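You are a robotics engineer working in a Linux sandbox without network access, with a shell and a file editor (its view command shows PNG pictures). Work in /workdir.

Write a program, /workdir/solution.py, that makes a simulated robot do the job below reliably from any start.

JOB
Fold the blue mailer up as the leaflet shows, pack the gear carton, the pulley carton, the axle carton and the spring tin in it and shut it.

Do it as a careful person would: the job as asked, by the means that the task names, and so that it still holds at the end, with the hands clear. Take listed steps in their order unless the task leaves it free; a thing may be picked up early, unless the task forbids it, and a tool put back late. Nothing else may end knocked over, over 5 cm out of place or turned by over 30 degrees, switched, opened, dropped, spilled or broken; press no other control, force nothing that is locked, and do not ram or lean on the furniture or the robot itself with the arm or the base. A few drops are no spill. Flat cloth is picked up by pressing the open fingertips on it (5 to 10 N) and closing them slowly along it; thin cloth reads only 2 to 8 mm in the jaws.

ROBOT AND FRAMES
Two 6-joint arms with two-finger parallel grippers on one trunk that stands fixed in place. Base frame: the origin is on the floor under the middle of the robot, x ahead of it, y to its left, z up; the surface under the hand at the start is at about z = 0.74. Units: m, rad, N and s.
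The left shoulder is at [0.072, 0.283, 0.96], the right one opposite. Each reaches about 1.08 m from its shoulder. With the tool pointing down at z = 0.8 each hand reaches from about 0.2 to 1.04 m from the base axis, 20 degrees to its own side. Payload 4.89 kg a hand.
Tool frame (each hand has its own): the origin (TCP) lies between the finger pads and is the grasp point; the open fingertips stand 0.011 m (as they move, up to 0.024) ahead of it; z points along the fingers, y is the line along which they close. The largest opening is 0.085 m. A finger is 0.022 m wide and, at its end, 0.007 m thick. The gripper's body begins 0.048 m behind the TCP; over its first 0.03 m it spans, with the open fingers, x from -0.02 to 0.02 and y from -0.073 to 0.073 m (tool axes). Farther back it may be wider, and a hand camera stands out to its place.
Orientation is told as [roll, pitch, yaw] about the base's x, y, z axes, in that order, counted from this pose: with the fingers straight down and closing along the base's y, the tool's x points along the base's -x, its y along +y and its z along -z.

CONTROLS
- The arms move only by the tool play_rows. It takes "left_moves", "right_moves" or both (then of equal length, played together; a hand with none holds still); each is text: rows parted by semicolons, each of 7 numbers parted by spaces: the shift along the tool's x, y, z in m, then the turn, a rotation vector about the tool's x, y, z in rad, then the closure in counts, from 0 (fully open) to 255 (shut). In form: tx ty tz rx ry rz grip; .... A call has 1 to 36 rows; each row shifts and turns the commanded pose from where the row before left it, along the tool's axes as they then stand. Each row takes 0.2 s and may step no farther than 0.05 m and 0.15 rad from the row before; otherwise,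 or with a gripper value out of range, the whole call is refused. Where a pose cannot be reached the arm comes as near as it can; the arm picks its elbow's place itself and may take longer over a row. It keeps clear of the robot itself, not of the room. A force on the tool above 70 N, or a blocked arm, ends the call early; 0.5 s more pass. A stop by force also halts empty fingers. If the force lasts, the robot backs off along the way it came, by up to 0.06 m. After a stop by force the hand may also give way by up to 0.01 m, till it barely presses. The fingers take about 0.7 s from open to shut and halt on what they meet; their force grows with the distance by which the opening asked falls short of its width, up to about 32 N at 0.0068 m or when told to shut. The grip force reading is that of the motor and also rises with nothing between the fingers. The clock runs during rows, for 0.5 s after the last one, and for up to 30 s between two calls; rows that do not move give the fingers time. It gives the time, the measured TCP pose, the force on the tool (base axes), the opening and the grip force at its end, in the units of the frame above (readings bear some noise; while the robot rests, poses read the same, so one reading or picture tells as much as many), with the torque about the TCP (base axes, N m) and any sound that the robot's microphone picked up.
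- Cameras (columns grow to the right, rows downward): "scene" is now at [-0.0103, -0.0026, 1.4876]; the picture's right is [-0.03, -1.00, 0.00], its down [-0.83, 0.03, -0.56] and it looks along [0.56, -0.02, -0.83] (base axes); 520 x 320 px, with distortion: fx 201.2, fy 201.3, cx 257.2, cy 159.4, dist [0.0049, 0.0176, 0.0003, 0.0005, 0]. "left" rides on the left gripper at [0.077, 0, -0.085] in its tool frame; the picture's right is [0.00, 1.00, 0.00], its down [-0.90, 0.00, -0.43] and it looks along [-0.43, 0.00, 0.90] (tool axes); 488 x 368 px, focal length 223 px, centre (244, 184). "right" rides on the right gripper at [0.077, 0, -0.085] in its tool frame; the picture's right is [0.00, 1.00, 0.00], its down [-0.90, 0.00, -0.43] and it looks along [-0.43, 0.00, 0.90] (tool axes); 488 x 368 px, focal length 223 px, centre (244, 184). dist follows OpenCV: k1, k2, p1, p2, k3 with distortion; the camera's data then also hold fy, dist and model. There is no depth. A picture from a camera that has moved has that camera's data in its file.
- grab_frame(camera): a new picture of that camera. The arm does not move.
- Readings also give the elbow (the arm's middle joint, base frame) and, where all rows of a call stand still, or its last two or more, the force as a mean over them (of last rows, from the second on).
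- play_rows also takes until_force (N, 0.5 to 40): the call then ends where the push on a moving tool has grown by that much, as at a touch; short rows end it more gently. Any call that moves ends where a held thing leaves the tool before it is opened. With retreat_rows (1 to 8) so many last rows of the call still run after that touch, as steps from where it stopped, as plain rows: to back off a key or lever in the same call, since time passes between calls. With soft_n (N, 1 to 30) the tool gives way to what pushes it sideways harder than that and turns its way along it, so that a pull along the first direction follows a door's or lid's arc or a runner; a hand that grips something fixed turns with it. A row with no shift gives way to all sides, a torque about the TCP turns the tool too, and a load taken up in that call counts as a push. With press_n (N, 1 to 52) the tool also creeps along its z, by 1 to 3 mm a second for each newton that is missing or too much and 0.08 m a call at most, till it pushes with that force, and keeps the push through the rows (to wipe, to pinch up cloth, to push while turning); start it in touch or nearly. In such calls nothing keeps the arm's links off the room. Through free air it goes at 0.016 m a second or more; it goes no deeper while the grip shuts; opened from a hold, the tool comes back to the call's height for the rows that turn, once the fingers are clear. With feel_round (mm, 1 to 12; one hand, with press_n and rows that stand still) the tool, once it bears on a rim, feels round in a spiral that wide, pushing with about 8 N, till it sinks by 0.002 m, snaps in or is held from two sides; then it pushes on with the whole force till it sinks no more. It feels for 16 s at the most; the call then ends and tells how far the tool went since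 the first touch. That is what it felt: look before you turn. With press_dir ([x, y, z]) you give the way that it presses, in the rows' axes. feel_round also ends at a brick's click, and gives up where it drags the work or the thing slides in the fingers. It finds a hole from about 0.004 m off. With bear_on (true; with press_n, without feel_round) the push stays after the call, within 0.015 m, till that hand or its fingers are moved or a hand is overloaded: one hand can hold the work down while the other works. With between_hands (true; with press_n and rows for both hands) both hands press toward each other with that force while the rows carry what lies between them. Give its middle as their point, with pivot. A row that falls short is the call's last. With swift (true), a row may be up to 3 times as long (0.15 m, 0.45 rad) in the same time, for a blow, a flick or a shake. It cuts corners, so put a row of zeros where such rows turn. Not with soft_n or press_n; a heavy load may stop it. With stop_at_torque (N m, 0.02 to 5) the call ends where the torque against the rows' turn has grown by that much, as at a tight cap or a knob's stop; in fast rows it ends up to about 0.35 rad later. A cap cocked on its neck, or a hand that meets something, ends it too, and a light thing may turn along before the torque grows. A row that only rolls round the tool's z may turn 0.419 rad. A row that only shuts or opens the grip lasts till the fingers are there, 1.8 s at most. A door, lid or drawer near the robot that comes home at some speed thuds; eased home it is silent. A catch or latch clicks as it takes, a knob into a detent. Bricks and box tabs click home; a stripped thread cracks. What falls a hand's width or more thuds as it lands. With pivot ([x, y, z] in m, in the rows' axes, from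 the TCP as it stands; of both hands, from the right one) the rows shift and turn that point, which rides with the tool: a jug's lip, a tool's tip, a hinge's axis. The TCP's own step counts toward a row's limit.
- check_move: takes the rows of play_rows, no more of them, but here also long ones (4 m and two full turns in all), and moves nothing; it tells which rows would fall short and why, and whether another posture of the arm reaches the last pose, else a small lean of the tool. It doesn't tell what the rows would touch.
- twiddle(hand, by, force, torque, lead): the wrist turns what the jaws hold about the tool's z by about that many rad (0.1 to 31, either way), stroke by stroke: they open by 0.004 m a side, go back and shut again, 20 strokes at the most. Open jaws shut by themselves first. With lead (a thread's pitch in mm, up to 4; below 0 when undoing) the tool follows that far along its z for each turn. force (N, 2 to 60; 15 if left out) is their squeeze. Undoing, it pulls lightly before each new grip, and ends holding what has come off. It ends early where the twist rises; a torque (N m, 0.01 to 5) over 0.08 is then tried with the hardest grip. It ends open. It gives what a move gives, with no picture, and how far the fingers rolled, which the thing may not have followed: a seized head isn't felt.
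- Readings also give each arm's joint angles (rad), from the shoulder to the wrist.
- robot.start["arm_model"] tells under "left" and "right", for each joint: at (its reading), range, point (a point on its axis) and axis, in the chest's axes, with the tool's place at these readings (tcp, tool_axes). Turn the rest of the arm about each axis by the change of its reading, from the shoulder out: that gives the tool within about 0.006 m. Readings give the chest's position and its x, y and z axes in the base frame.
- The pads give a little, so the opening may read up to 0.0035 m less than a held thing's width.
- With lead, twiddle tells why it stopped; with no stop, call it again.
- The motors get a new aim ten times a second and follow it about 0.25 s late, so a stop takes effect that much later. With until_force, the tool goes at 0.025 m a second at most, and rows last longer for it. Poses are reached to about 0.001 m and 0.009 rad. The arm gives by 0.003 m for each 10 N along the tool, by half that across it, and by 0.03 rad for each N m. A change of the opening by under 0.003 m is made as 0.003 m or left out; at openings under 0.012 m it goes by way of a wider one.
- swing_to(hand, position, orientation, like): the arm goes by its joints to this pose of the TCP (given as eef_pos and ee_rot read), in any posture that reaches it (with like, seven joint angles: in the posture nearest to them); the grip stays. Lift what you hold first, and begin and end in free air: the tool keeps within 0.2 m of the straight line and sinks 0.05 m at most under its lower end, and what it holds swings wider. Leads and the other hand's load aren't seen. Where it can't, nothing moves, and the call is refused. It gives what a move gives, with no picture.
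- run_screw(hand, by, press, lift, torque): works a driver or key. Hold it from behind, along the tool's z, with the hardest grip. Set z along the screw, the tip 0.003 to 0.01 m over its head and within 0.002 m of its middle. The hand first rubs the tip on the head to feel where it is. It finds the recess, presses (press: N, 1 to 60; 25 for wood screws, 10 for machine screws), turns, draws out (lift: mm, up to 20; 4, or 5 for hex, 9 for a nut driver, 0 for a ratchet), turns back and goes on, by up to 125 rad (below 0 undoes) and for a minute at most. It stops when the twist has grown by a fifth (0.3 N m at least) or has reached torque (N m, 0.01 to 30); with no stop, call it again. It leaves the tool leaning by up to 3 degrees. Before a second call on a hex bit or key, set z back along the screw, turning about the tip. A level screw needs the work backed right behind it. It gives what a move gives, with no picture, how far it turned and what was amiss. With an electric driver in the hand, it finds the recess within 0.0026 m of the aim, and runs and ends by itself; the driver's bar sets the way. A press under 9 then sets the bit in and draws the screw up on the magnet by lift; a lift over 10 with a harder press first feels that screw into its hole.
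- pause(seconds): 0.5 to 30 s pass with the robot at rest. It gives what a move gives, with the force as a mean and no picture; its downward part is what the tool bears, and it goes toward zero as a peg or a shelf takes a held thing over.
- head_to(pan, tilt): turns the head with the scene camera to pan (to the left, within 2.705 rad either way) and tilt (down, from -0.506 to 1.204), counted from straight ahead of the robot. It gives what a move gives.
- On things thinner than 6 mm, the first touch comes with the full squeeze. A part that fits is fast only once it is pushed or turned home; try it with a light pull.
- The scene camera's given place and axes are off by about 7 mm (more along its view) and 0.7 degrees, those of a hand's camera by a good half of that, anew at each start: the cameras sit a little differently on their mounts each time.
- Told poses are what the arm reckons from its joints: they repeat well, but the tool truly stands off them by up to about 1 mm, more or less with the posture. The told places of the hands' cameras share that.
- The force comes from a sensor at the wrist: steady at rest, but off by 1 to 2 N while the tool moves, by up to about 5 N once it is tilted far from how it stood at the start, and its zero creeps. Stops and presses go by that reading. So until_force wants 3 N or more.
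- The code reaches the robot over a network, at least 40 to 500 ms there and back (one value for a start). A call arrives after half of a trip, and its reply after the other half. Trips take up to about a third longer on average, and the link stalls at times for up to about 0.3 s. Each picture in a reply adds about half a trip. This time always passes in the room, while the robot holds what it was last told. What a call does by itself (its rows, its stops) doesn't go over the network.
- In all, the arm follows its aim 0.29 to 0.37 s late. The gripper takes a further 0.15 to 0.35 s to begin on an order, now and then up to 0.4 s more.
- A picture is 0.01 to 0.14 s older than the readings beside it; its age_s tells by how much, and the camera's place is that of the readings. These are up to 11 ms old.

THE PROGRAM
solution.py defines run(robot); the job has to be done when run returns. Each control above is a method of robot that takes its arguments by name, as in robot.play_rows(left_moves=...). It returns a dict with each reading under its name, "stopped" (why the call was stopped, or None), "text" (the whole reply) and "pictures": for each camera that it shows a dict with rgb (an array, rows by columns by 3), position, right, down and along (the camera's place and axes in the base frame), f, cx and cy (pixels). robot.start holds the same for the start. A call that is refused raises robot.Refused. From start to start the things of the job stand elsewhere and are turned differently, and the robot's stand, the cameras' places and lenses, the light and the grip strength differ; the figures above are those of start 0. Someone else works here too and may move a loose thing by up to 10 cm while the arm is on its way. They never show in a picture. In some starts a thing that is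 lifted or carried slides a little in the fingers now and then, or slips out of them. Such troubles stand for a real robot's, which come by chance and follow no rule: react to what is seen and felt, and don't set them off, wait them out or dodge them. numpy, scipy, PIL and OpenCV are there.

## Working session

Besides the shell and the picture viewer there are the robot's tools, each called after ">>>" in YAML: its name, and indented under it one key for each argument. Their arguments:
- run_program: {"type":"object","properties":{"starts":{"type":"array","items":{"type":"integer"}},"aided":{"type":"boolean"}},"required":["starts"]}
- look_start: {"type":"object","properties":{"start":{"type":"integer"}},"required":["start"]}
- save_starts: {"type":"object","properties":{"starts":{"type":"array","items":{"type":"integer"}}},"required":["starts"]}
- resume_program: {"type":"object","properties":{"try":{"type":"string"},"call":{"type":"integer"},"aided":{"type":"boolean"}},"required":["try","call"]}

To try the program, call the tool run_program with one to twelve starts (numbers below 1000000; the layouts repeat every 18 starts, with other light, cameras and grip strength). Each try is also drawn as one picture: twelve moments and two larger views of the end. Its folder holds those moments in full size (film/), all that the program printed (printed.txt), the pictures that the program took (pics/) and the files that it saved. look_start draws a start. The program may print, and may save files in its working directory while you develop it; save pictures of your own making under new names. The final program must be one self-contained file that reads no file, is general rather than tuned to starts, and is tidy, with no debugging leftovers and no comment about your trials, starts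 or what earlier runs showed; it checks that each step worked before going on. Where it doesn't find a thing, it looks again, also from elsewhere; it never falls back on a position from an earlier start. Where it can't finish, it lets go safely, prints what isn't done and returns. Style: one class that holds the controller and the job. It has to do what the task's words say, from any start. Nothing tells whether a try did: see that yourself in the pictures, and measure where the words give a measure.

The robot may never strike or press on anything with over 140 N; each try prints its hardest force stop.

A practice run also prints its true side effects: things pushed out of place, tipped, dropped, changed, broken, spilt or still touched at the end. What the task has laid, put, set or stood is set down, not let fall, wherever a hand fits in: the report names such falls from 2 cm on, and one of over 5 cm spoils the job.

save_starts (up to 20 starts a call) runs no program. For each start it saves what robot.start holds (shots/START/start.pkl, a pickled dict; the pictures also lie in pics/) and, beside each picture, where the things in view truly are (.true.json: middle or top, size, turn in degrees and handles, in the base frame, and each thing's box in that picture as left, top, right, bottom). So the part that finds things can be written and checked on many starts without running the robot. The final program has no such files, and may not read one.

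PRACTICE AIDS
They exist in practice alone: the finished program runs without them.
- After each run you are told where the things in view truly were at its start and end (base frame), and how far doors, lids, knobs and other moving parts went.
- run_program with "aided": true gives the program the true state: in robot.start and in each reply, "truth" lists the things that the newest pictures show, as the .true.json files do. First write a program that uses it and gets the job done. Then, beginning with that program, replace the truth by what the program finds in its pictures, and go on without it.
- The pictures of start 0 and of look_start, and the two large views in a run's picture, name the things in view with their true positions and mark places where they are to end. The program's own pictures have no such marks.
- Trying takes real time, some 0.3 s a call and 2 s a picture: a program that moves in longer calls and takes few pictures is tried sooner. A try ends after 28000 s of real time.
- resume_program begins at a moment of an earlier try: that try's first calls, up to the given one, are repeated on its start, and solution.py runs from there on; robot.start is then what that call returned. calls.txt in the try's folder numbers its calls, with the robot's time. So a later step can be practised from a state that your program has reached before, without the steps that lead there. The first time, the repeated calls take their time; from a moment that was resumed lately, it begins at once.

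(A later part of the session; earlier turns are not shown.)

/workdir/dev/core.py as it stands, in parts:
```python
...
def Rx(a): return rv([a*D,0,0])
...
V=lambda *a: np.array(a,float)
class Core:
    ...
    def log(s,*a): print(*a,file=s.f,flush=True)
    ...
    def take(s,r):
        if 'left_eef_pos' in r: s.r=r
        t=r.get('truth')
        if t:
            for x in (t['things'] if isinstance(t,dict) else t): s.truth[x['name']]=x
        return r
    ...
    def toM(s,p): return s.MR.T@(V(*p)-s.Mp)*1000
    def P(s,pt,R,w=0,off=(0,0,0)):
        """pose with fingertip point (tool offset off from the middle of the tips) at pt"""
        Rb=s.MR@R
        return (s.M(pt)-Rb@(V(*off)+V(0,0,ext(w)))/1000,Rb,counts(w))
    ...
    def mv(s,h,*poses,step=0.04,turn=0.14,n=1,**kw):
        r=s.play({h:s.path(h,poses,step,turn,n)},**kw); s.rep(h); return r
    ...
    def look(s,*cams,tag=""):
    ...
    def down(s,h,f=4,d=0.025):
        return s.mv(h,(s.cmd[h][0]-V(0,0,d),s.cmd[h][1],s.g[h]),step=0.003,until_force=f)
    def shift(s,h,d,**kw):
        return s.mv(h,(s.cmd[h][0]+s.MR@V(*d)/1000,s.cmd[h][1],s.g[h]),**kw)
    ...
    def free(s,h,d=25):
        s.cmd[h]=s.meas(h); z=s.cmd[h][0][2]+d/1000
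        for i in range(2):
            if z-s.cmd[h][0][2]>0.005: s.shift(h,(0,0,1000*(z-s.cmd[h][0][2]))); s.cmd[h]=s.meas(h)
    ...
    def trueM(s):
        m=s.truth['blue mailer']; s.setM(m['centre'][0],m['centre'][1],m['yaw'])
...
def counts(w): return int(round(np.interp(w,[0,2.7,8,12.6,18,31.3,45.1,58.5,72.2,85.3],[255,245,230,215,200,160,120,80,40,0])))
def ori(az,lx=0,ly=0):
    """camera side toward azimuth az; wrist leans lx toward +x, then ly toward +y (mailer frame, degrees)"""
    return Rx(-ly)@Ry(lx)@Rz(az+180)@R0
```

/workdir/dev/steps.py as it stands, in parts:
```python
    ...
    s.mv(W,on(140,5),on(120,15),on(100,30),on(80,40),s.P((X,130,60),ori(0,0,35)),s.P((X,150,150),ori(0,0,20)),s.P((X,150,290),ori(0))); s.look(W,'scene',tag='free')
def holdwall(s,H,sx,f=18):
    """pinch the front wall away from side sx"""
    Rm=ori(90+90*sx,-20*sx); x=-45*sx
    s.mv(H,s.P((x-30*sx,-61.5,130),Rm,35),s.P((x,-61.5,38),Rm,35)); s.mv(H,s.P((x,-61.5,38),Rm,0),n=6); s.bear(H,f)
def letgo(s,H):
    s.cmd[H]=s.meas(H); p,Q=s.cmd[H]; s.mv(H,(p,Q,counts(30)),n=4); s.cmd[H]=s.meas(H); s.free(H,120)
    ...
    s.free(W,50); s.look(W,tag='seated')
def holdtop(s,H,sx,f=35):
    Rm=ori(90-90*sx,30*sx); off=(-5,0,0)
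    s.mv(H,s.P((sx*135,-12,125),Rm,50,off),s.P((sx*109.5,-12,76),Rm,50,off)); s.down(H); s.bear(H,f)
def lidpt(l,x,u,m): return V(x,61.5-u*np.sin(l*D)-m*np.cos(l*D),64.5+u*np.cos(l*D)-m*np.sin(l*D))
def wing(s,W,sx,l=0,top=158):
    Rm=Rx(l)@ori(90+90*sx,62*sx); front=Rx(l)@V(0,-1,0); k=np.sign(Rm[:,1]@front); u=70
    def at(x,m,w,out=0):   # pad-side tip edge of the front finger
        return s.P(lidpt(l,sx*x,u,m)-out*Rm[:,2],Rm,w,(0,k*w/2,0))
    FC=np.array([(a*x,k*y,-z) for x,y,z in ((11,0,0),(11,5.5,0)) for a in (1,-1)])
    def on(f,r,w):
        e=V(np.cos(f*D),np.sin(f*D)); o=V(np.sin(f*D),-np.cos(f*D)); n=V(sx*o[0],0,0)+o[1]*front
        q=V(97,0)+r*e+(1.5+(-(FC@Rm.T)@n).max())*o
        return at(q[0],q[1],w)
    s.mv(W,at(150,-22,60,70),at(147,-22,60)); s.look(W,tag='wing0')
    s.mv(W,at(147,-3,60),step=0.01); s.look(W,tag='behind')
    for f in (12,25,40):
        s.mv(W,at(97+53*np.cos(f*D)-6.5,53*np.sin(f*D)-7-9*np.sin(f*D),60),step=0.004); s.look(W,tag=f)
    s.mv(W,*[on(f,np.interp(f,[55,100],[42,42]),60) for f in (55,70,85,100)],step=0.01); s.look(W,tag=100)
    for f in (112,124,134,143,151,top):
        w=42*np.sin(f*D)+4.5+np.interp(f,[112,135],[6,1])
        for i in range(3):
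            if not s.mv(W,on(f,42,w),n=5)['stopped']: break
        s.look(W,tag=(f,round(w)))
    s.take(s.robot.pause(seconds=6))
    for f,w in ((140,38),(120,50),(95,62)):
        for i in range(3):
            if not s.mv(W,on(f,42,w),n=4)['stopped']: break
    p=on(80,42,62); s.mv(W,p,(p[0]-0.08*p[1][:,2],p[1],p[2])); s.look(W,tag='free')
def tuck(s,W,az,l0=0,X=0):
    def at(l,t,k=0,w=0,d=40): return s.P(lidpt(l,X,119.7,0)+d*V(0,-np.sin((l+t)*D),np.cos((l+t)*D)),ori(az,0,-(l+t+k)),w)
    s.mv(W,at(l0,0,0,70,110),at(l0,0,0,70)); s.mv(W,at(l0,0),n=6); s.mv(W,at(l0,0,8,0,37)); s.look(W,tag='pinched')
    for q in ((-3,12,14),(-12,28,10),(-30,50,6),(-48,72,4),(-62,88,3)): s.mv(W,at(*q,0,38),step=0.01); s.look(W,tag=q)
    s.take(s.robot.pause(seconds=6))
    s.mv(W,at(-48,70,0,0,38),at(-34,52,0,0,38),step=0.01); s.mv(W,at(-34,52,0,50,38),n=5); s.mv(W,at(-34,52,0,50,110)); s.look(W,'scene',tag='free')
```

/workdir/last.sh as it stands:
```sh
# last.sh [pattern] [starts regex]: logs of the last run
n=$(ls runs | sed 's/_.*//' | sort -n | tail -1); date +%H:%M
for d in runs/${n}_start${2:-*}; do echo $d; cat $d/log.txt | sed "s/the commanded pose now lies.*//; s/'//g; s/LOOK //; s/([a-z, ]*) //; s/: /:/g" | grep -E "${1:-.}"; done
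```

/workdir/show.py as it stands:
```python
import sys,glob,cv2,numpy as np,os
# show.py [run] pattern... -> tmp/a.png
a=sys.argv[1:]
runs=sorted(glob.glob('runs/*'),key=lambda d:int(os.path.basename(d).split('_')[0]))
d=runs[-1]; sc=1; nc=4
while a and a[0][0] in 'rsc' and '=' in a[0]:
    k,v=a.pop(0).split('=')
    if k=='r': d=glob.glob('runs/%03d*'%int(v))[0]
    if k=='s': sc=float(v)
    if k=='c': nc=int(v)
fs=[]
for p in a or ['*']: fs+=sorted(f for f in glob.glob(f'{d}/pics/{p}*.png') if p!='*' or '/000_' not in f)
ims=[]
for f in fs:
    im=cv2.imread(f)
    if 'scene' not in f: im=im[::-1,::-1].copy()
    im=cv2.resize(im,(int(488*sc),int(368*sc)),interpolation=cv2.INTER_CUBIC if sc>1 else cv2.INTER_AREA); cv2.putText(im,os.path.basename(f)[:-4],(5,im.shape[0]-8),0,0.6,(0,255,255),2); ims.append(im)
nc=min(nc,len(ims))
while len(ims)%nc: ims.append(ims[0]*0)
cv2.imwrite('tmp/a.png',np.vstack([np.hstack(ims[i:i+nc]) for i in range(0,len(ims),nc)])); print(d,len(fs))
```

```bash
cd /workdir && sh last.sh | sed -E 's/(fw|lwt|liw|low|row|rwt|riw|[lr][fb]e):(8[5-9]|9[0-4])\.[0-9],? ?//g' | cut -c1-160
```

```text
18:53
runs/031_start10
#1  {rwt:78.7, riw:100.5, } @592 -126 2 y-52 t0
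#2 r 100.9 -0.4 72.0 e 0.1 -0.4 0.0 F -1.0 0.3 -0.5 w0 o -1 -1 19
   ! heard:click, click
   SOUND heard:click, click
#3* r 101.1 0.3 66.5 e 0.2 0.2 0.0 F -0.7 0.3 0.0 w0 o -1 -1 16
#4 r 101.0 0.3 66.1 e 0.1 0.2 3.1 F -1.4 -1.5 7.8 w0 o 0 -1 17
#5 seat {rwt:81.1, riw:98.2, } @0 0 1 y-52 t0
#6 r 101.0 0.3 65.8 e 0.1 0.2 6.3 F -2.2 -3.0 13.9 w0 o 2 1 18
#7 seat {rwt:84.5, } @0 0 1 y-52 t0
#8 r 100.6 0.4 64.8 e -0.4 0.3 8.8 F -4.5 -2.5 18.9 w0 o 2 1 16
#9 seat {} @0 0 1 y-52 t0
#10 r 100.2 -0.0 105.7 e -0.3 -0.4 -9.1 F -0.4 -0.1 -0.3 w0 o -1 -1 17
#11 r 101.3 -0.3 114.4 e 1.0 -0.3 -0.4 F -0.5 0.5 -0.3 w0 o -0 -1 18
#12 seated {} @0 0 2 y-52 t0
#13 r 159.6 -19.5 200.5 e -0.5 0.5 0.5 F -1.5 0.2 -0.6 w0 o -1 -1 16
#14 l -43.1 -61.4 31.6 e 0.1 0.1 -4.0 F 1.9 -0.3 10.5 w3 o -1 0 -1
#15 l -42.7 -61.8 31.5 e 0.4 -0.3 -0.1 F 4.2 0.3 9.6 w3 o -1 0 -0
#16 l -43.3 -61.8 31.2 e -0.2 -0.4 -0.4 F -1.1 -2.8 30.7 w3 o -1 0 -0
#17 moved {bw:89.3, } @0 0 2 y-70 t0
#18 r 228.9 80.1 200.7 e -1.2 0.3 0.8 F -1.7 -1.0 -0.5 w0 o -3 -2 30
#19 r 146.8 113.9 135.2 e -0.2 0.5 0.8 F -1.9 -0.3 0.2 w60 o -0 -3 30
#20 wing0 {bw:89.4, } @0 0 2 y-70 t0
#21 r 146.2 94.8 135.1 e -0.8 0.4 0.7 F -2.2 0.1 -0.1 w60 o -2 -3 29
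#22 behind {rlw:4.7, bw:90.4, l:2.7} @0 0 2 y-70 t0
#23 r 141.6 89.7 134.5 e -0.8 0.4 0.1 F -0.9 0.4 -0.3 w60 o -2 -3 30
#24 12 {rlw:7.1, bw:90.8, l:4.9, } @0 0 2 y-70 t1
#25 r 138.8 79.9 134.6 e 0.3 0.1 0.2 F -0.1 0.6 0.5 w60 o -1 -3 28
#26 25 {rlw:11.7, bw:91.2, l:7.4, } @0 0 3 y-70 t1
#27 r 131.3 70.5 135.1 e 0.2 0.4 0.7 F -0.6 1.1 -0.1 w60 o -1 -4 29
#28 40 {rlw:19.0, bw:91.2, } @0 0 3 y-70 t2
#29 r 98.1 49.3 135.6 e 1.5 0.4 1.0 F 2.3 -0.9 -0.1 w62 o -2 -2 30
#30 100 {rlw:85.4, l:8.6, } @0 0 3 y-70 t1
#31 r 89.1 44.6 135.1 e 1.6 -0.2 0.5 F 2.8 0.1 -0.8 w52 o -3 -3 29
#32 (112, 49) {rlw:101.8, l:4.9, } @-1 0 3 y-69 t1
#33 r 80.8 45.2 135.5 e 2.0 0.4 0.8 F 1.7 -0.9 -1.1 w46 o -1 -2 30
#34 (124, 43) {rlw:115.7, } @-1 1 3 y-69 t1
#35 r 73.6 46.6 135.8 e 1.6 1.0 1.1 F 2.5 0.1 0.9 w40 o -2 -1 30
#36 (134, 36) {rlw:140.5, } @-1 1 2 y-69 t1
   ! stopped in row 4 (right hand):the held thing left the tool; the commanded pose is now the
#37* r 68.6 47.8 135.3 e 0.0 0.0 0.0 F -1.0 -1.6 0.3 w30 o -1 -0 29
#38 r 66.9 47.9 134.1 e 0.8 0.2 -0.4 F -0.7 -1.1 0.9 w30 o -1 -0 29
#39 (143, 31) {rlw:141.4, } @-1 1 2 y-69 t0
#40 r 62.6 50.4 134.8 e 0.4 -0.1 0.3 F -0.9 -0.7 0.2 w26 o -1 -0 29
#41 (151, 26) {rlw:148.0, } @-1 1 2 y-69 t0
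#42 r 59.4 53.0 134.5 e 0.0 -0.2 0.0 F -0.8 -0.9 0.4 w21 o -2 -0 29
#43 (158, 21) {rlw:155.5, } @-1 1 2 y-69 t0
#44 r 68.1 49.5 134.7 e 0.1 -0.3 0.2 F -2.3 -1.4 0.7 w38 o -2 -1 29
#45 r 81.3 46.8 134.9 e 0.0 -0.3 0.4 F -2.4 -1.5 0.6 w50 o -1 -1 30
#46 r 100.0 49.8 134.6 e -0.1 -0.3 0.1 F -2.8 -0.3 0.8 w62 o -1 -1 29
#47 r 181.8 53.0 171.2 e -0.6 0.6 -0.9 F -2.5 -0.6 -0.1 w62 o -0 -1 29
#48 free {rlw:92.7, bw:90.1, } @-1 1 2 y-69 t0
#49  {rlw:92.7, bw:90.1, } @-1 1 2 y-69 t0
#50 r 179.3 -11.9 159.7 e -0.6 0.0 -0.4 F -1.0 0.3 0.2 w50 o -2 -1 30
#51 r 112.6 -11.4 73.1 e -1.2 0.6 -0.5 F -1.1 -0.1 0.3 w50 o -1 -1 29
#52* r 112.9 -11.7 62.7 e -0.9 0.2 0.0 F -0.5 -0.7 0.7 w50 o 0 -1 28
#53 r 114.8 -10.6 60.5 e 1.1 1.4 -2.7 F 0.0 -2.2 31.0 w52 o -1 -0 29
#54 holdtop {rlw:92.7, } @0 0 1 y-69 t0
#55 l -45.8 -63.4 17.5 e -1.8 -1.8 -12.3 F 0.0 0.3 1.0 w30 o 0 -3 34
#56 l -45.1 -63.3 136.3 e 0.7 0.2 -1.2 F 0.2 -0.9 0.7 w30 o 0 -3 34
#57 l -231.4 78.9 201.3 e -1.4 -1.1 1.3 F 0.7 0.1 1.1 w0 o 2 -4 35
#58 l -148.4 112.8 135.2 e -1.5 -0.9 0.7 F 0.5 -0.5 2.2 w60 o 0 -3 35
#59 wing0 {rlw:92.7, bw:90.1, } @0 0 1 y-69 t0
#60 l -148.7 94.4 135.4 e -1.9 -0.3 1.0 F 0.5 1.0 1.2 w59 o 1 -3 34
#61 behind {llw:3.6, rlw:92.7, bw:90.1, } @0 0 1 y-69 t0
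#62 l -146.4 88.9 136.1 e -4.0 -0.4 1.5 F -7.8 -0.1 5.5 w60 o 4 -2 34
#63 12 {llw:6.1, rlw:92.7, l:3.5, bw:90.1} @0 1 2 y-70 t0
#64 l -142.1 79.6 136.3 e -3.2 -0.3 1.5 F -6.1 0.3 3.8 w62 o 5 -2 33
#65 25 {llw:7.6, rlw:92.6, l:4.0} @0 1 3 y-70 t1
#66 l -133.8 70.3 135.6 e -2.1 0.1 0.7 F -4.7 0.4 2.7 w62 o 9 -3 33
#67 40 {llw:8.6, rlw:92.6, l:4.3} @1 2 5 y-70 t2
#68 l -100.3 49.7 136.4 e -2.9 0.6 1.2 F -5.0 -0.3 1.3 w65 o 16 -4 35
#69 100 {llw:19.7, rlw:92.6, l:5.5} @-0 2 11 y-70 t5
#70 l -92.0 46.3 138.2 e -3.7 1.1 2.9 F -9.7 1.6 5.6 w58 o 15 -3 34
#71 (112, 49) {llw:30.1, rlw:92.6, } @-1 4 12 y-71 t6
#72 l -88.9 47.1 141.6 e -8.9 1.7 5.9 F -21.5 1.6 13.4 w55 o 19 -1 33
#73 (124, 43) {llw:27.8, rlw:92.6, } @-1 6 14 y-72 t7
#74 l -80.3 49.8 140.4 e -6.5 3.7 4.4 F -13.4 5.5 11.0 w54 o 10 -2 5
#75 (134, 36) {llw:33.4, rlw:92.6, } @0 3 15 y-80 t7
#76 l -76.4 52.4 141.6 e -7.4 4.0 5.4 F -15.9 6.2 12.5 w54 o 13 -4 2
#77 (143, 31) {llw:35.0, rlw:92.6, } @2 5 16 y-81 t8
#78 l -72.6 55.8 141.7 e -7.2 4.6 5.3 F -17.7 7.8 12.9 w55 o 15 -5 0
#79 (151, 26) {llw:37.0, rlw:92.6, l:7.4} @3 7 16 y-82 t8
#80 l -70.7 58.2 142.2 e -8.0 4.4 5.6 F -18.1 7.6 13.3 w55 o 15 -7 0
#81 (158, 21) {llw:38.3, rlw:92.6, l:7.2} @3 8 16 y-83 t8
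#82 l -75.1 54.5 140.5 e -5.0 4.2 4.5 F -10.7 6.6 9.1 w55 o 12 -6 -0
#83 l -84.2 49.2 136.4 e -2.0 1.7 1.2 F -2.8 1.2 3.7 w57 o 3 -2 -0
   ! stopped in row 4 (right hand):the held thing left the tool; the commanded pose is now the
#84* l -98.3 50.5 136.2 e 0.0 0.0 0.0 F -1.5 0.1 2.9 w65 o 1 -2 1
#85 l -100.6 49.8 134.5 e -0.5 -0.2 -0.1 F -0.4 -0.3 2.9 w63 o 1 -1 -0
#86 l -182.7 52.7 173.0 e -0.4 0.2 1.0 F 0.9 -0.1 1.5 w62 o -1 0 0
#87 free {rlw:92.5, llw:45.7, bw:90.9, } @-7 -6 1 y-68 t0
#88  {rlw:92.5, llw:45.7, bw:90.9, } @-7 -6 1 y-68 t0
#89 l -81.2 60.5 340.1 e -1.1 -0.5 0.2 F -0.0 -0.3 1.0 w69 o -1 0 -0
#90 l -1.0 60.8 224.5 e -1.0 -0.7 0.4 F 1.0 0.3 0.9 w69 o -2 0 -0
#91 l -1.0 61.0 224.0 e -1.0 -0.4 -0.2 F 0.6 -0.0 0.2 w3 o -2 0 -0
#92 l -0.7 61.1 221.3 e -0.7 -0.4 0.1 F 0.5 0.1 1.3 w3 o -1 0 -0
#93 pinched {tfF:2.9, rlw:92.5, l:3.0, bw:90.8, llw:45.7, } @-1 17 3 y-68 t1
#94 l -0.9 61.5 221.6 e -0.8 -0.1 0.1 F 1.0 0.1 0.6 w3 o -1 -0 0
#95 (-3, 12, 14) {tfF:7.1, rlw:92.5, l:10.2, llw:45.7, bw:90.8} @-1 49 6 y-68 t4
#96 l -1.0 75.9 218.6 e -1.0 0.1 0.6 F 0.7 -0.8 1.9 w3 o -1 -0 -0
#97 (-12, 28, 10) {tfF:8.6, l:12.5, rlw:92.5, llw:45.7, bw:90.8} @-1 68 5 y-68 t3
#98 l -0.2 107.2 211.8 e -0.1 -1.3 7.8 F 1.3 -3.0 16.2 w3 o -1 -0 0
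#99 (-30, 50, 6) {tfF:12.3, l:23.2, rlw:92.5, llw:45.0, } @-1 81 12 y-68 t10
#100 l 0.1 137.2 195.1 e -0.1 1.2 15.4 F -0.4 3.3 29.3 w10 o -2 0 0
#101 (-48, 72, 4) {tfF:53.8, l:27.2, rlw:92.5, llw:42.1, lwt:95.5, bw:90.5} @-0 87 29 y-68 t27
#102 l 0.1 154.2 167.5 e -0.0 2.8 12.2 F 1.4 5.1 22.5 w18 o -2 -0 -0
#103 (-62, 88, 3) {tfF:94.7, l:28.0, rlw:92.5, llw:38.7, lwt:95.4, bw:90.4} @-0 93 38 y-68 t37
#104 l -1.0 116.6 200.0 e -0.9 -0.1 0.1 F 1.0 0.4 0.3 w3 o -1 -0 -0
#105 l -0.9 116.6 200.1 e -0.8 -0.1 0.2 F 0.8 1.1 1.3 w50 o -2 -0 -0
#106 l -1.1 94.4 268.8 e -1.1 -0.1 0.4 F 0.6 0.4 0.4 w50 o -2 -0 -0
#108 free {bw:90.7, rlw:92.5, l:27.9, tfF:42.1} @7 97 85 y-67 t119
```

```bash
cd /workdir && ls runs/031_start10/pics | tr '\n' ' ' | cut -c1-900; python3 show.py s=0.8 c=4 '25[5-9]' '26[0-4]' '29[4-9]' '30[0-4]'
```

```text
277_right.json 277_right.png 278_right.json 278_right.png 282_right.json 282_right.png 284_right.json 284_right.png 286_right.json 286_right.png 290_right.json 290_right.png 295_right.json 295_right.png 298_right.json 298_right.png 300_right.json 300_right.png 302_right.json 302_right.png 304_right.json 304_right.png 306_right.json 306_right.png 309_right.json 309_right.png 311_right.json 311_right.png 313_right.json 313_right.png 315_right.json 315_right.png 318_right.json 318_right.png 320_right.json 320_right.png 322_right.json 322_right.png 329_right.json 329_right.png 330_scene.json 330_scene.png 335_left.json 335_left.png 340_left.json 340_left.png 343_left.json 343_left.png 345_left.json 345_left.png 347_left.json 347_left.png 349_left.json 349_left.png 351_left.json 351_left.png 353_left.json 353_left.png 355_left.json 355_left.png 357_left.json 357_left.png 359_left.json 359_lef
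runs/031_start10 5
```

View /workdir/tmp/a.png

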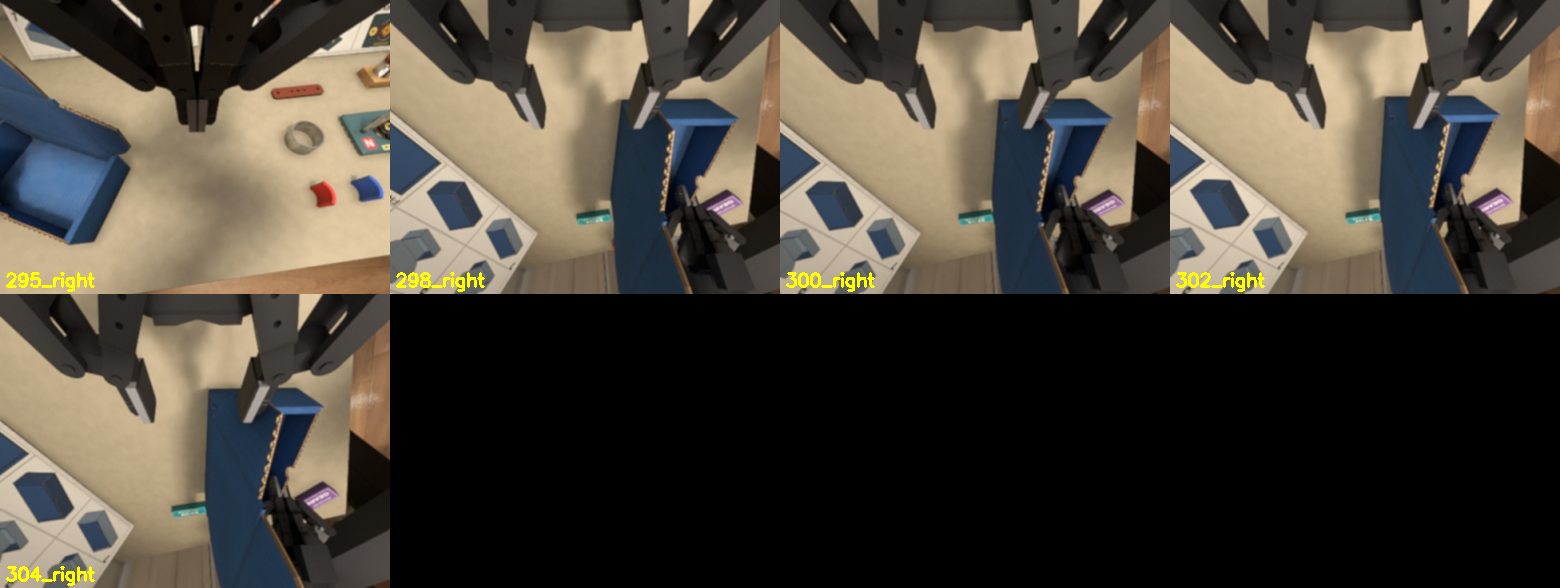

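```bash
cd /workdir
python3 - <<'E'
s=open('dev/steps.py').read()
a=s.index("def wing("); b=s.index("def tuck(")
s=s[:a]+'''def wing(s,W,sx,l=0,top=158):
    Rm=Rx(l)@ori(90+90*sx,62*sx); front=Rx(l)@V(0,-1,0); k=np.sign(Rm[:,1]@front); u=70
    def at(x,m,w,out=0):   # pad-side tip edge of the front finger
        return s.P(lidpt(l,sx*x,u,m)-out*Rm[:,2],Rm,w,(0,k*w/2,0))
    FC=np.array([(a*x,k*y,-z) for x,y,z in ((11,0,0),(11,5.5,0),(7.5,12,9.5)) for a in (1,-1)])
    def on(f,r,w,dm=0):
        e=V(np.cos(f*D),np.sin(f*D)); o=V(np.sin(f*D),-np.cos(f*D)); n=V(sx*o[0],0,0)+o[1]*front
        q=V(97,dm)+r*e+(1.5+(-(FC@Rm.T)@n).max())*o
        return at(q[0],q[1],w)
    s.mv(W,at(135,-24,60,60),at(132,-22,60)); s.look(W,tag='wing0')
    for F in ((0,8,16),(25,35),(45,55),(70,85),(100,)):
        s.mv(W,*[on(f,np.interp(f,[0,45,100],[35,38,42]),60,np.interp(f,[0,8,45,100],[0,9,10,6])) for f in F],step=0.008); s.look(W,tag=F[-1])
    for f in (112,124,134,143,151,top):
        w=42*np.sin(f*D)+4.5+np.interp(f,[112,135],[6,1])
        for i in range(3):
            if not s.mv(W,on(f,42,w,np.interp(f,[100,134],[6,0])),n=5)['stopped']: break
        s.look(W,tag=(f,round(w)))
    s.take(s.robot.pause(seconds=6))
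    for f,w in ((140,38),(120,50),(95,62)):
        for i in range(3):
            if not s.mv(W,on(f,42,w),n=4)['stopped']: break
    p=on(80,42,62); s.mv(W,p,(p[0]-0.08*p[1][:,2],p[1],p[2])); s.look(W,tag='free')
'''+s[b:]+'''
def pack(s,W):
    def pick(name,w,turn):
        s.look('scene'); t=s.truth[name]; c=s.toM(t['centre']); m=s.truth['blue mailer']['yaw']
        az=(t['yaw']+turn+90-m-130)%180+130 if name!='spring tin' else 270
        s.mv(W,s.P((c[0],c[1],130),ori(az),min(w+16,85))); s.look(W,tag=name); c=s.toM(s.truth[name]['centre'])
        s.mv(W,s.P((c[0],c[1],30),ori(az),min(w+16,85))); p=s.P((c[0],c[1],4),ori(az),w); s.mv(W,(p[0],p[1],s.g[W]),step=0.01)
        s.mv(W,(p[0],p[1],counts(w-6)),n=4); s.shift(W,(0,0,115)); s.look(W,tag='lifted'); return az
    def put(name,w,x,y,az0,az,dy=0):
        g=s.g[W]; at=lambda x,y,z,a: (*s.P((x,y,z),ori(a),w)[:2],g)
        s.mv(W,at(-190,-15,120,(az0+az)/2),at(x,-15,120,az),at(x,y-dy,100,az),at(x,y-dy,14,az),at(x,y,14,az)); s.down(W,d=0.012)
        s.mv(W,(*s.cmd[W][:2],counts(w+7)),n=4); s.shift(W,(0,0,60)); s.look(W,tag='put'); s.log(name,s.toM(s.truth[name]['centre']),s.truth[name]['yaw'])
    def push(name,a,b):
        s.mv(W,s.P((*a,70),ori(270)),n=5); s.mv(W,s.P((*a,8),ori(270))); s.mv(W,s.P((*b,8),ori(270)),step=0.006)
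        c=V(*b)+(V(*a)-b)*0.15; s.mv(W,s.P((*c,8),ori(270)),s.P((*c,90),ori(270)),s.P((0,-15,125),ori(270))); s.look(W,tag='pushed'); s.log(name,s.toM(s.truth[name]['centre']),s.truth[name]['yaw'])
        s.mv(W,s.P((-190,-15,130),ori(270)))
    put('gear carton',70,-15,28,pick('gear carton',70,0),270); push('gear carton',(38,28),(-3,28))
    put('pulley carton',60,-15,-22,pick('pulley carton',60,0),270,8); push('pulley carton',(33,-22),(-13,-22))
    put('axle carton',26,42,2,pick('axle carton',26,90),180); s.shift(W,(-20,-10,45)); s.mv(W,s.P((30,-15,110),ori(270),30)); push('axle carton',(42,-28),(42,14))
    put('spring tin',52,26,-14,pick('spring tin',52,0),270); s.mv(W,s.P((0,-15,125),ori(270)))
def close(s,W,l0,t0,X=0,az=180):
    def at(l,t,out=0):
        a=l+t; ly=np.interp(a,[20,90,170],[18,0,-25]); n=V(0,np.cos(a*D),np.sin(a*D)); v=V(0,np.cos(ly*D),-np.sin(ly*D))
        d,k=(35,5.5) if a+ly<90 else (24,-5.5)
        return s.P(lidpt(l,X,119.7,0)+d*V(0,-np.sin(a*D),np.cos(a*D))+(1.5+out)*n+k*v,ori(az,0,ly))
    p=at(l0,t0,14); s.mv(W,s.P((X,0,290),ori(az)),(p[0]+V(0,0,0.06),p[1],255),p); s.look(W,tag='close0')
    for Q in (((l0+5,t0,0),(-10,t0+2,-1),(5,t0+4,-1)),((18,68,-1.5),(30,80,-2)),((38,90,-2.5),(45,100,-3)),((50,107,-3),(55,112,-3)),((62,112,-3),),((69,110,-3),),((76,106,-3),)):
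        s.mv(W,*[at(*q) for q in Q],step=0.008); s.look(W,tag=Q[-1])
    s.mv(W,at(76,104,0),at(76,104,12),step=0.004); s.look(W,'scene',tag='loose')
    s.mv(W,s.P((X,-75,125),ori(az)),s.P((X,-45,125),ori(az)),s.P((X,-45,105),ori(az))); s.down(W,f=15,d=0.045); s.look(W,tag='pressed')
    s.take(s.robot.pause(seconds=4)); s.free(W,80); s.look(W,'scene',tag='shut')
'''
open('dev/steps.py','w').write(s)
E
cat > dev/e9.py <<'E'
def run(robot):
    s=Core(robot); s.look(L); s.trueM()
    wing(s,L,-1); A=s.look('scene'); s.trueM()
    if A.get('llw',90)<85: return
    s.mv(L,s.P((-230,60,320),ori(0,-20)),s.P((-170,60,340),ori(-90),70),s.P((-80,61,340),ori(-180),70))
    tuck(s,L,180); A=s.look('scene',L); s.trueM()
    if A['tfF']<35: return
    s.free(R,60); s.mv(R,s.P((260,-12,200),ori(0,20),50)); s.trueM()
    s.mv(L,s.P((-100,0,290),ori(225)),s.P((-190,-15,200),ori(250)))
    pack(s,L); s.look(L); s.trueM()
    s.mv(L,s.P((0,-15,290),ori(225)),s.P((0,-15,290),ori(180)))
    holdtop(s,R,1); A=s.look('scene',L); s.trueM()
    close(s,L,A['l'],A['tfF']); s.free(R,100); s.take(s.robot.pause(seconds=20)); s.look('scene',L,R)
E
cat dev/core.py dev/steps.py dev/e9.py > solution.py; sed -n '290,298p' runs/031_start10/calls.txt
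```

```text
290 493.3 s play_rows
291 493.5 s grab_frame
292 495.7 s play_rows
293 498.0 s play_rows
294 504.0 s play_rows
295 505.8 s play_rows
296 506.0 s grab_frame
297 507.3 s play_rows
298 507.5 s grab_frame
```

>>> resume_program:
  try: "031_start10"
  call: 294
  aided: true

```text
start 10: the program ran to its end; ended at 580 s after 56 calls; force stops 0; side effects: none; picture: runs/032_start10/film.png
truly, at the start (base frame, m): blue mailer middle [0.585, -0.127, 0.741], turned -53.0 degrees; gear carton middle [0.314, -0.01, 0.749], turned 73.0 degrees; blue mailer inside top [0.589, -0.124, 0.743], turned -53.0 degrees; pulley carton middle [0.357, 0.105, 0.749], turned -82.0 degrees; axle carton middle [0.559, 0.129, 0.748], turned -146.0 degrees; spring tin middle [0.44, 0.225, 0.749], turned -146.0 degrees; blue mailer front wall middle [0.512, -0.183, 0.741], turned to 0.0 degrees (shut 90.0, open 0.0); blue mailer right front ear middle [0.593, -0.288, 0.741], turned to -0.0 degrees (shut 90.0, open 0.0); blue mailer left front ear middle [0.432, -0.077, 0.741], turned to -0.0 degrees (shut 90.0, open 0.0); blue mailer right outer wall middle [0.671, -0.238, 0.741], turned to 0.0 degrees (shut 90.0, open 0.0); blue mailer left outer wall middle [0.5, -0.016, 0.741], turned to 0.0 degrees (shut 90.0, open 0.0); blue mailer back wall middle [0.659, -0.07, 0.741], turned to -0.0 degrees (shut 90.0, open 0.0); blue mailer left lid wing middle [0.66, 0.081, 0.741], turned to 0.0 degrees (shut 90.0, open 0.0); blue mailer right wall top middle [0.692, -0.266, 0.741], turned to 0.0 degrees (shut 90.0, open 0.0); blue mailer left wall top middle [0.479, 0.012, 0.741], turned to 0.0 degrees (shut 90.0, open 0.0); blue mailer left back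 ear middle [0.578, 0.034, 0.741], turned to 0.0 degrees (shut 90.0, open 0.0)
truly, at the end (base frame, m): blue mailer middle [0.609, -0.025, 0.741], turned -71.0 degrees; gear carton middle [0.314, -0.01, 0.749], turned 73.0 degrees; blue mailer inside top [0.613, -0.023, 0.743], turned -71.0 degrees; pulley carton middle [0.412, 0.118, 0.749], turned -99.0 degrees; axle carton middle [0.559, 0.129, 0.748], turned -146.0 degrees; spring tin middle [0.44, 0.225, 0.749], turned -146.0 degrees; blue mailer right outer wall middle [0.645, -0.127, 0.773], turned to 89.6 degrees (shut 90.0, open 0.0); blue mailer right wall top middle [0.644, -0.124, 0.804], turned to 90.6 degrees (shut 90.0, open 0.0); blue mailer right inner wall middle [0.643, -0.121, 0.773], turned to 88.7 degrees (shut 90.0, open 0.0); blue mailer right lid wing middle [0.641, -0.115, 0.827], turned to 92.4 degrees (shut 90.0, open 0.0); blue mailer tuck flap middle [0.563, -0.041, 0.901], turned to -1.1 degrees (shut 90.0, open 0.0); blue mailer front wall middle [0.552, -0.045, 0.773], turned to 90.9 degrees (shut 90.0, open 0.0); blue mailer lid middle [0.625, -0.019, 0.844], turned to 49.7 degrees (shut 90.0, open 0.0); blue mailer back wall middle [0.668, -0.005, 0.773], turned to 89.6 degrees (shut 90.0, open 0.0); blue mailer left lid wing middle [0.578, 0.068, 0.827], turned to 89.0 degrees (shut 90.0, open 0.0); blue mailer left wall top middle [0.575, 0.075, 0.804], turned to 92.2 degrees (shut 90.0, open 0.0)
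truly, parts that move: blue mailer front wall turns from 90 (shut) to 0 (open) degrees: 0 at the start, 0 to 91.2 on the way, 90.9 at the end; blue mailer right front ear turns from 90 (shut) to 0 (open) degrees: -0 at the start, -0 to 90 on the way, 89.5 at the end; blue mailer left front ear turns from 90 (shut) to 0 (open) degrees: -0 at the start, -0 to 89.6 on the way, 89.6 at the end; blue mailer right outer wall turns from 90 (shut) to 0 (open) degrees: 0 at the start, 0 to 90.4 on the way, 89.6 at the end; blue mailer left outer wall turns from 90 (shut) to 0 (open) degrees: 0 at the start, 0 to 89.6 on the way, 89.6 at the end; blue mailer back wall turns from 90 (shut) to 0 (open) degrees: -0 at the start, -0 to 91.2 on the way, 89.6 at the end; blue mailer left lid wing turns from 90 (shut) to 0 (open) degrees: 0 at the start, 0 to 157.1 on the way, 89 at the end; blue mailer right wall top turns from 90 (shut) to 0 (open) degrees: 0 at the start, 0 to 92 on the way, 90.6 at the end
```

```bash
cd /workdir && cat > l2.sh <<'E'
sh last.sh "$@" | sed -E 's/(fw|bw|lwt|liw|low|row|rwt|riw|[lr][fb]e):(8[5-9]|9[0-4])\.[0-9],? ?//g' | cut -c1-150
E
sh l2.sh
```

```text
19:03
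runs/032_start10
#1  {rlw:92.7, } @531 -69 1 y-69 t0
#2 l -132.5 113.9 134.0 e -0.5 0.4 -0.5 F -0.0 0.2 1.8 w60 o 1 -4 34
#3 wing0 {rlw:92.7, } @0 0 1 y-69 t0
#4 l -135.6 84.8 133.8 e -0.9 1.1 -0.6 F 1.2 1.1 1.9 w59 o 2 -3 33
#5 16 {llw:10.1, rlw:92.7, } @0 0 1 y-69 t0
#6 l -133.8 69.0 133.9 e -1.2 1.2 -0.5 F -0.8 2.4 2.3 w59 o 3 -5 34
#7 35 {llw:19.1, rlw:92.6, } @-1 -2 3 y-69 t1
#8 l -127.3 57.3 134.4 e -1.0 1.7 0.0 F -2.2 1.4 2.0 w59 o 5 -5 33
#9 55 {llw:33.6, rlw:92.6, } @-1 -2 4 y-68 t1
#10 l -108.9 46.1 134.0 e -1.3 1.8 -0.4 F -2.4 0.9 1.1 w60 o 6 -5 33
#11 85 {llw:71.8, rlw:92.6, l:11.1} @-1 -2 5 y-68 t2
#12 l -97.7 45.1 134.0 e -1.6 2.1 -0.5 F -2.4 1.2 1.7 w60 o 6 -5 34
#13 100 {llw:95.0, rlw:92.6, l:9.4} @-2 -2 5 y-68 t2
#14 l -87.8 42.2 134.7 e -0.6 1.2 0.2 F -1.8 0.5 2.0 w50 o 4 -4 33
#15 (112, 49) {llw:113.3, rlw:92.6, l:4.8, } @-2 -2 4 y-68 t1
#16 l -79.7 44.6 134.5 e -1.4 1.5 -0.0 F -1.2 -0.6 1.7 w43 o 3 -4 34
#17 (124, 43) {llw:125.4, rlw:92.6, } @-2 -2 3 y-68 t1
   ! stopped in row 4 (right hand):the held thing left the tool; the commanded pose is now the
#18* l -74.8 46.4 134.2 e 0.0 0.0 0.0 F -0.2 0.2 2.1 w36 o 1 0 1
#19 l -72.2 45.9 135.1 e -0.7 0.2 0.6 F -0.6 -0.1 2.2 w36 o 1 0 1
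#20 (134, 36) {llw:134.4, rlw:92.5, } @-7 3 4 y-70 t1
#21 l -66.7 48.4 135.0 e -0.5 0.5 0.5 F -1.2 -0.2 2.6 w30 o 1 0 0
#22 (143, 31) {llw:143.5, rlw:92.5, } @-7 2 5 y-70 t2
#23 l -62.2 50.9 135.3 e -0.0 0.3 0.8 F -0.6 -0.4 2.0 w27 o 0 0 0
#24 (151, 26) {llw:149.8, rlw:92.5, } @-7 2 6 y-70 t2
#25 l -59.7 53.3 135.6 e -0.4 0.1 1.0 F -0.5 -0.5 2.0 w21 o 0 -0 0
#26 (158, 21) {llw:157.1, rlw:92.5, } @-7 2 6 y-70 t3
#27 l -67.5 50.1 134.9 e 0.4 0.2 0.4 F 0.2 -0.1 1.5 w38 o -1 0 0
#28 l -80.5 47.5 135.5 e 0.7 0.3 0.9 F 1.4 0.2 1.8 w50 o -1 1 0
#29 l -99.8 50.4 135.1 e 0.3 0.2 0.5 F 1.1 -0.4 2.1 w62 o -1 0 0
#30 l -182.2 52.1 172.0 e 0.2 -0.5 -0.1 F 0.9 -0.0 1.9 w62 o -1 -0 -0
#31 free {llw:85.8, rlw:92.4, } @-16 12 1 y-71 t0
#32  {llw:85.8, rlw:92.4, } @-16 12 1 y-71 t0
#33 l -79.8 61.1 340.6 e 0.2 0.1 0.7 F 0.5 0.0 1.2 w69 o -2 -0 -0
#34 l -0.5 61.3 224.2 e -0.5 -0.2 0.1 F 0.6 0.2 0.5 w69 o -2 -0 0
#35 l -0.5 61.8 224.2 e -0.5 0.2 0.0 F 0.3 -0.1 -0.2 w3 o -1 -0 0
#36 l -0.0 62.1 221.4 e -0.0 0.5 0.2 F -0.0 0.2 1.3 w3 o -1 0 0
#37 pinched {tfF:3.2, rlw:92.4, l:3.7, llw:85.8, } @-1 16 2 y-71 t0
#38 l -0.6 61.8 221.8 e -0.6 0.1 0.3 F 1.1 0.1 0.9 w3 o -1 0 0
#39 (-3, 12, 14) {tfF:7.7, l:10.8, rlw:92.4, llw:85.8, } @-0 48 5 y-71 t3
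#40 l -0.1 75.8 218.0 e -0.0 -0.1 -0.0 F 0.1 -0.6 2.2 w3 o -1 -0 0
#41 (-12, 28, 10) {tfF:9.0, l:13.3, rlw:92.4, llw:85.8, } @-0 67 4 y-71 t2
#42 l 0.4 108.2 209.0 e 0.4 -0.3 5.1 F 0.3 -1.8 10.7 w3 o -2 0 0
#43 (-30, 50, 6) {tfF:8.5, l:36.0, rlw:92.4, llw:86.4, } @0 83 21 y-71 t19
#44 l 0.3 134.9 181.2 e 0.3 -0.1 2.0 F 0.2 -0.6 5.0 w3 o -1 0 0
#45 (-48, 72, 4) {tfF:6.7, l:76.4, rlw:92.4, llw:88.7, } @0 108 52 y-71 t56
#46 l -0.2 152.1 163.8 e -0.3 1.3 8.8 F 0.1 0.9 16.7 w3 o -2 -0 0
#47 (-62, 88, 3) {tfF:14.7, l:91.5, rlw:92.4, llw:89.0, } @-0 125 60 y-71 t73
#48 l 0.2 117.0 200.6 e 0.2 0.2 0.7 F -0.2 0.5 2.4 w3 o -2 0 0
#49 l -0.6 117.0 200.0 e -0.6 0.2 0.2 F 0.4 -0.1 0.9 w50 o -2 0 0
#50 l -0.3 94.3 268.4 e -0.4 -0.3 0.1 F 0.6 0.8 1.0 w50 o -1 0 -0
#52 free {rlw:92.4, l:49.7, llw:89.0, } @-0 76 1 y-71 t0
#54  {rlw:92.4, l:49.7, llw:89.0, } @-0 76 1 y-71 t0
```

```bash
cd /workdir
python3 - <<'E'
s=open('dev/steps.py').read()
s=s.replace('''def holdwall(s,H,sx,f=18):''','''def holdwall(s,H,sx,f=18,X=45,lean=20):''').replace("Rm=ori(90+90*sx,-20*sx); x=-45*sx","Rm=ori(90+90*sx,-lean*sx); x=-X*sx")
s=s.replace('''def holdtop(s,H,sx,f=35):
    Rm=ori(90-90*sx,30*sx); off=(-5,0,0)
    s.mv(H,s.P((sx*135,-12,125),Rm,50,off),s.P((sx*109.5,-12,76),Rm,50,off))''','''def holdtop(s,H,sx,f=25):
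    Rm=ori(90-90*sx,17*sx); off=(-3,0,0)
    s.mv(H,s.P((sx*135,-5,125),Rm,50,off),s.P((sx*109.5,-5,76),Rm,50,off))''')
open('dev/steps.py','w').write(s)
s=open('dev/e9.py').read()
s=s.replace("    wing(s,L,-1);","""    s.mv(R,s.P((230,20,220),ori(180,20)),s.P((200,-60,200),ori(-90)),s.P((180,-60,200),ori(0,15),35))
    letgo(s,L); s.mv(L,s.P((-200,-20,200),ori(-90)),s.P((-220,60,220),ori(-45,-20)),s.P((-230,80,200),ori(0,-50))); s.look(R); s.trueM()
    holdwall(s,R,-1,30,32,15); s.look(L); s.trueM()
    wing(s,L,-1);""").replace("s.free(R,60); s.mv(R,s.P((260,-12,200),ori(0,20),50))","letgo(s,R); s.mv(R,s.P((260,-12,200),ori(0,20),50)); s.look(R)")
open('dev/e9.py','w').write(s)
E
cat dev/core.py dev/steps.py dev/e9.py > solution.py; sed -n '284,288p' runs/031_start10/calls.txt
```

```text
284 480.6 s play_rows
285 480.8 s grab_frame
286 481.1 s grab_frame
287 488.1 s play_rows
288 489.7 s play_rows
```

>>> resume_program:
  try: "031_start10"
  call: 286
  aided: true

```text
start 10: the program ran to its end; ended at 766 s after 181 calls; force stops 0; side effects: none; picture: runs/033_start10/film.png
truly, at the start (base frame, m): blue mailer middle [0.585, -0.127, 0.741], turned -53.0 degrees; gear carton middle [0.314, -0.01, 0.749], turned 73.0 degrees; blue mailer inside top [0.589, -0.124, 0.743], turned -53.0 degrees; pulley carton middle [0.357, 0.105, 0.749], turned -82.0 degrees; axle carton middle [0.559, 0.129, 0.748], turned -146.0 degrees; spring tin middle [0.44, 0.225, 0.749], turned -146.0 degrees; blue mailer front wall middle [0.512, -0.183, 0.741], turned to 0.0 degrees (shut 90.0, open 0.0); blue mailer right front ear middle [0.593, -0.288, 0.741], turned to -0.0 degrees (shut 90.0, open 0.0); blue mailer left front ear middle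 [0.432, -0.077, 0.741], turned to -0.0 degrees (shut 90.0, open 0.0); blue mailer right outer wall middle [0.671, -0.238, 0.741], turned to 0.0 degrees (shut 90.0, open 0.0); blue mailer left outer wall middle [0.5, -0.016, 0.741], turned to 0.0 degrees (shut 90.0, open 0.0); blue mailer back wall middle [0.659, -0.07, 0.741], turned to -0.0 degrees (shut 90.0, open 0.0); blue mailer left lid wing middle [0.66, 0.081, 0.741], turned to 0.0 degrees (shut 90.0, open 0.0); blue mailer right wall top middle [0.692, -0.266, 0.741], turned to 0.0 degrees (shut 90.0, open 0.0); blue mailer left wall top middle [0.479, 0.012, 0.741], turned to 0.0 degrees (shut 90.0, open 0.0); blue mailer left back ear middle [0.578, 0.034, 0.741], turned to 0.0 degrees (shut 90.0, open 0.0)
truly, at the end (base frame, m): blue mailer lid middle [0.535, -0.068, 0.802], turned to 91.4 degrees (shut 90.0, open 0.0); blue mailer right wall top middle [0.571, -0.167, 0.804], turned to 91.8 degrees (shut 90.0, open 0.0); blue mailer front wall middle [0.476, -0.09, 0.773], turned to 89.4 degrees (shut 90.0, open 0.0); blue mailer tuck flap middle [0.479, -0.089, 0.772], turned to 88.1 degrees (shut 90.0, open 0.0); blue mailer right lid wing middle [0.569, -0.158, 0.779], turned to 92.5 degrees (shut 90.0, open 0.0); blue mailer right outer wall middle [0.572, -0.17, 0.773], turned to 89.6 degrees (shut 90.0, open 0.0); blue mailer right inner wall middle [0.57, -0.163, 0.773], turned to 87.5 degrees (shut 90.0, open 0.0); blue mailer left wall top middle [0.497, 0.03, 0.804], turned to 92.1 degrees (shut 90.0, open 0.0); blue mailer left lid wing middle [0.501, 0.022, 0.779], turned to 92.3 degrees (shut 90.0, open 0.0); blue mailer back wall middle [0.591, -0.047, 0.773], turned to 90.8 degrees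 (shut 90.0, open 0.0); blue mailer left inner wall middle [0.498, 0.026, 0.773], turned to 87.2 degrees (shut 90.0, open 0.0); blue mailer left outer wall middle [0.495, 0.033, 0.773], turned to 89.6 degrees (shut 90.0, open 0.0); red magnet middle [0.784, -0.438, 0.759], turned -45.0 degrees; steel yoke ring middle [0.866, -0.371, 0.756], turned 135.0 degrees; blue magnet middle [0.837, -0.491, 0.759], turned -45.0 degrees
truly, parts that move: blue mailer front wall turns from 90 (shut) to 0 (open) degrees: 0 at the start, 0 to 91.2 on the way, 89.4 at the end; blue mailer right front ear turns from 90 (shut) to 0 (open) degrees: -0 at the start, -0 to 89.6 on the way, 89.5 at the end; blue mailer left front ear turns from 90 (shut) to 0 (open) degrees: -0 at the start, -0 to 89.6 on the way, 89.5 at the end; blue mailer right outer wall turns from 90 (shut) to 0 (open) degrees: 0 at the start, 0 to 89.7 on the way, 89.6 at the end; blue mailer left outer wall turns from 90 (shut) to 0 (open) degrees: 0 at the start, 0 to 89.6 on the way, 89.6 at the end; blue mailer back wall turns from 90 (shut) to 0 (open) degrees: -0 at the start, -0 to 91.2 on the way, 90.8 at the end; blue mailer left lid wing turns from 90 (shut) to 0 (open) degrees: 0 at the start, 0 to 155 on the way, 92.3 at the end; blue mailer right wall top turns from 90 (shut) to 0 (open) degrees: 0 at the start, 0 to 92 on the way, 91.8 at the end
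```

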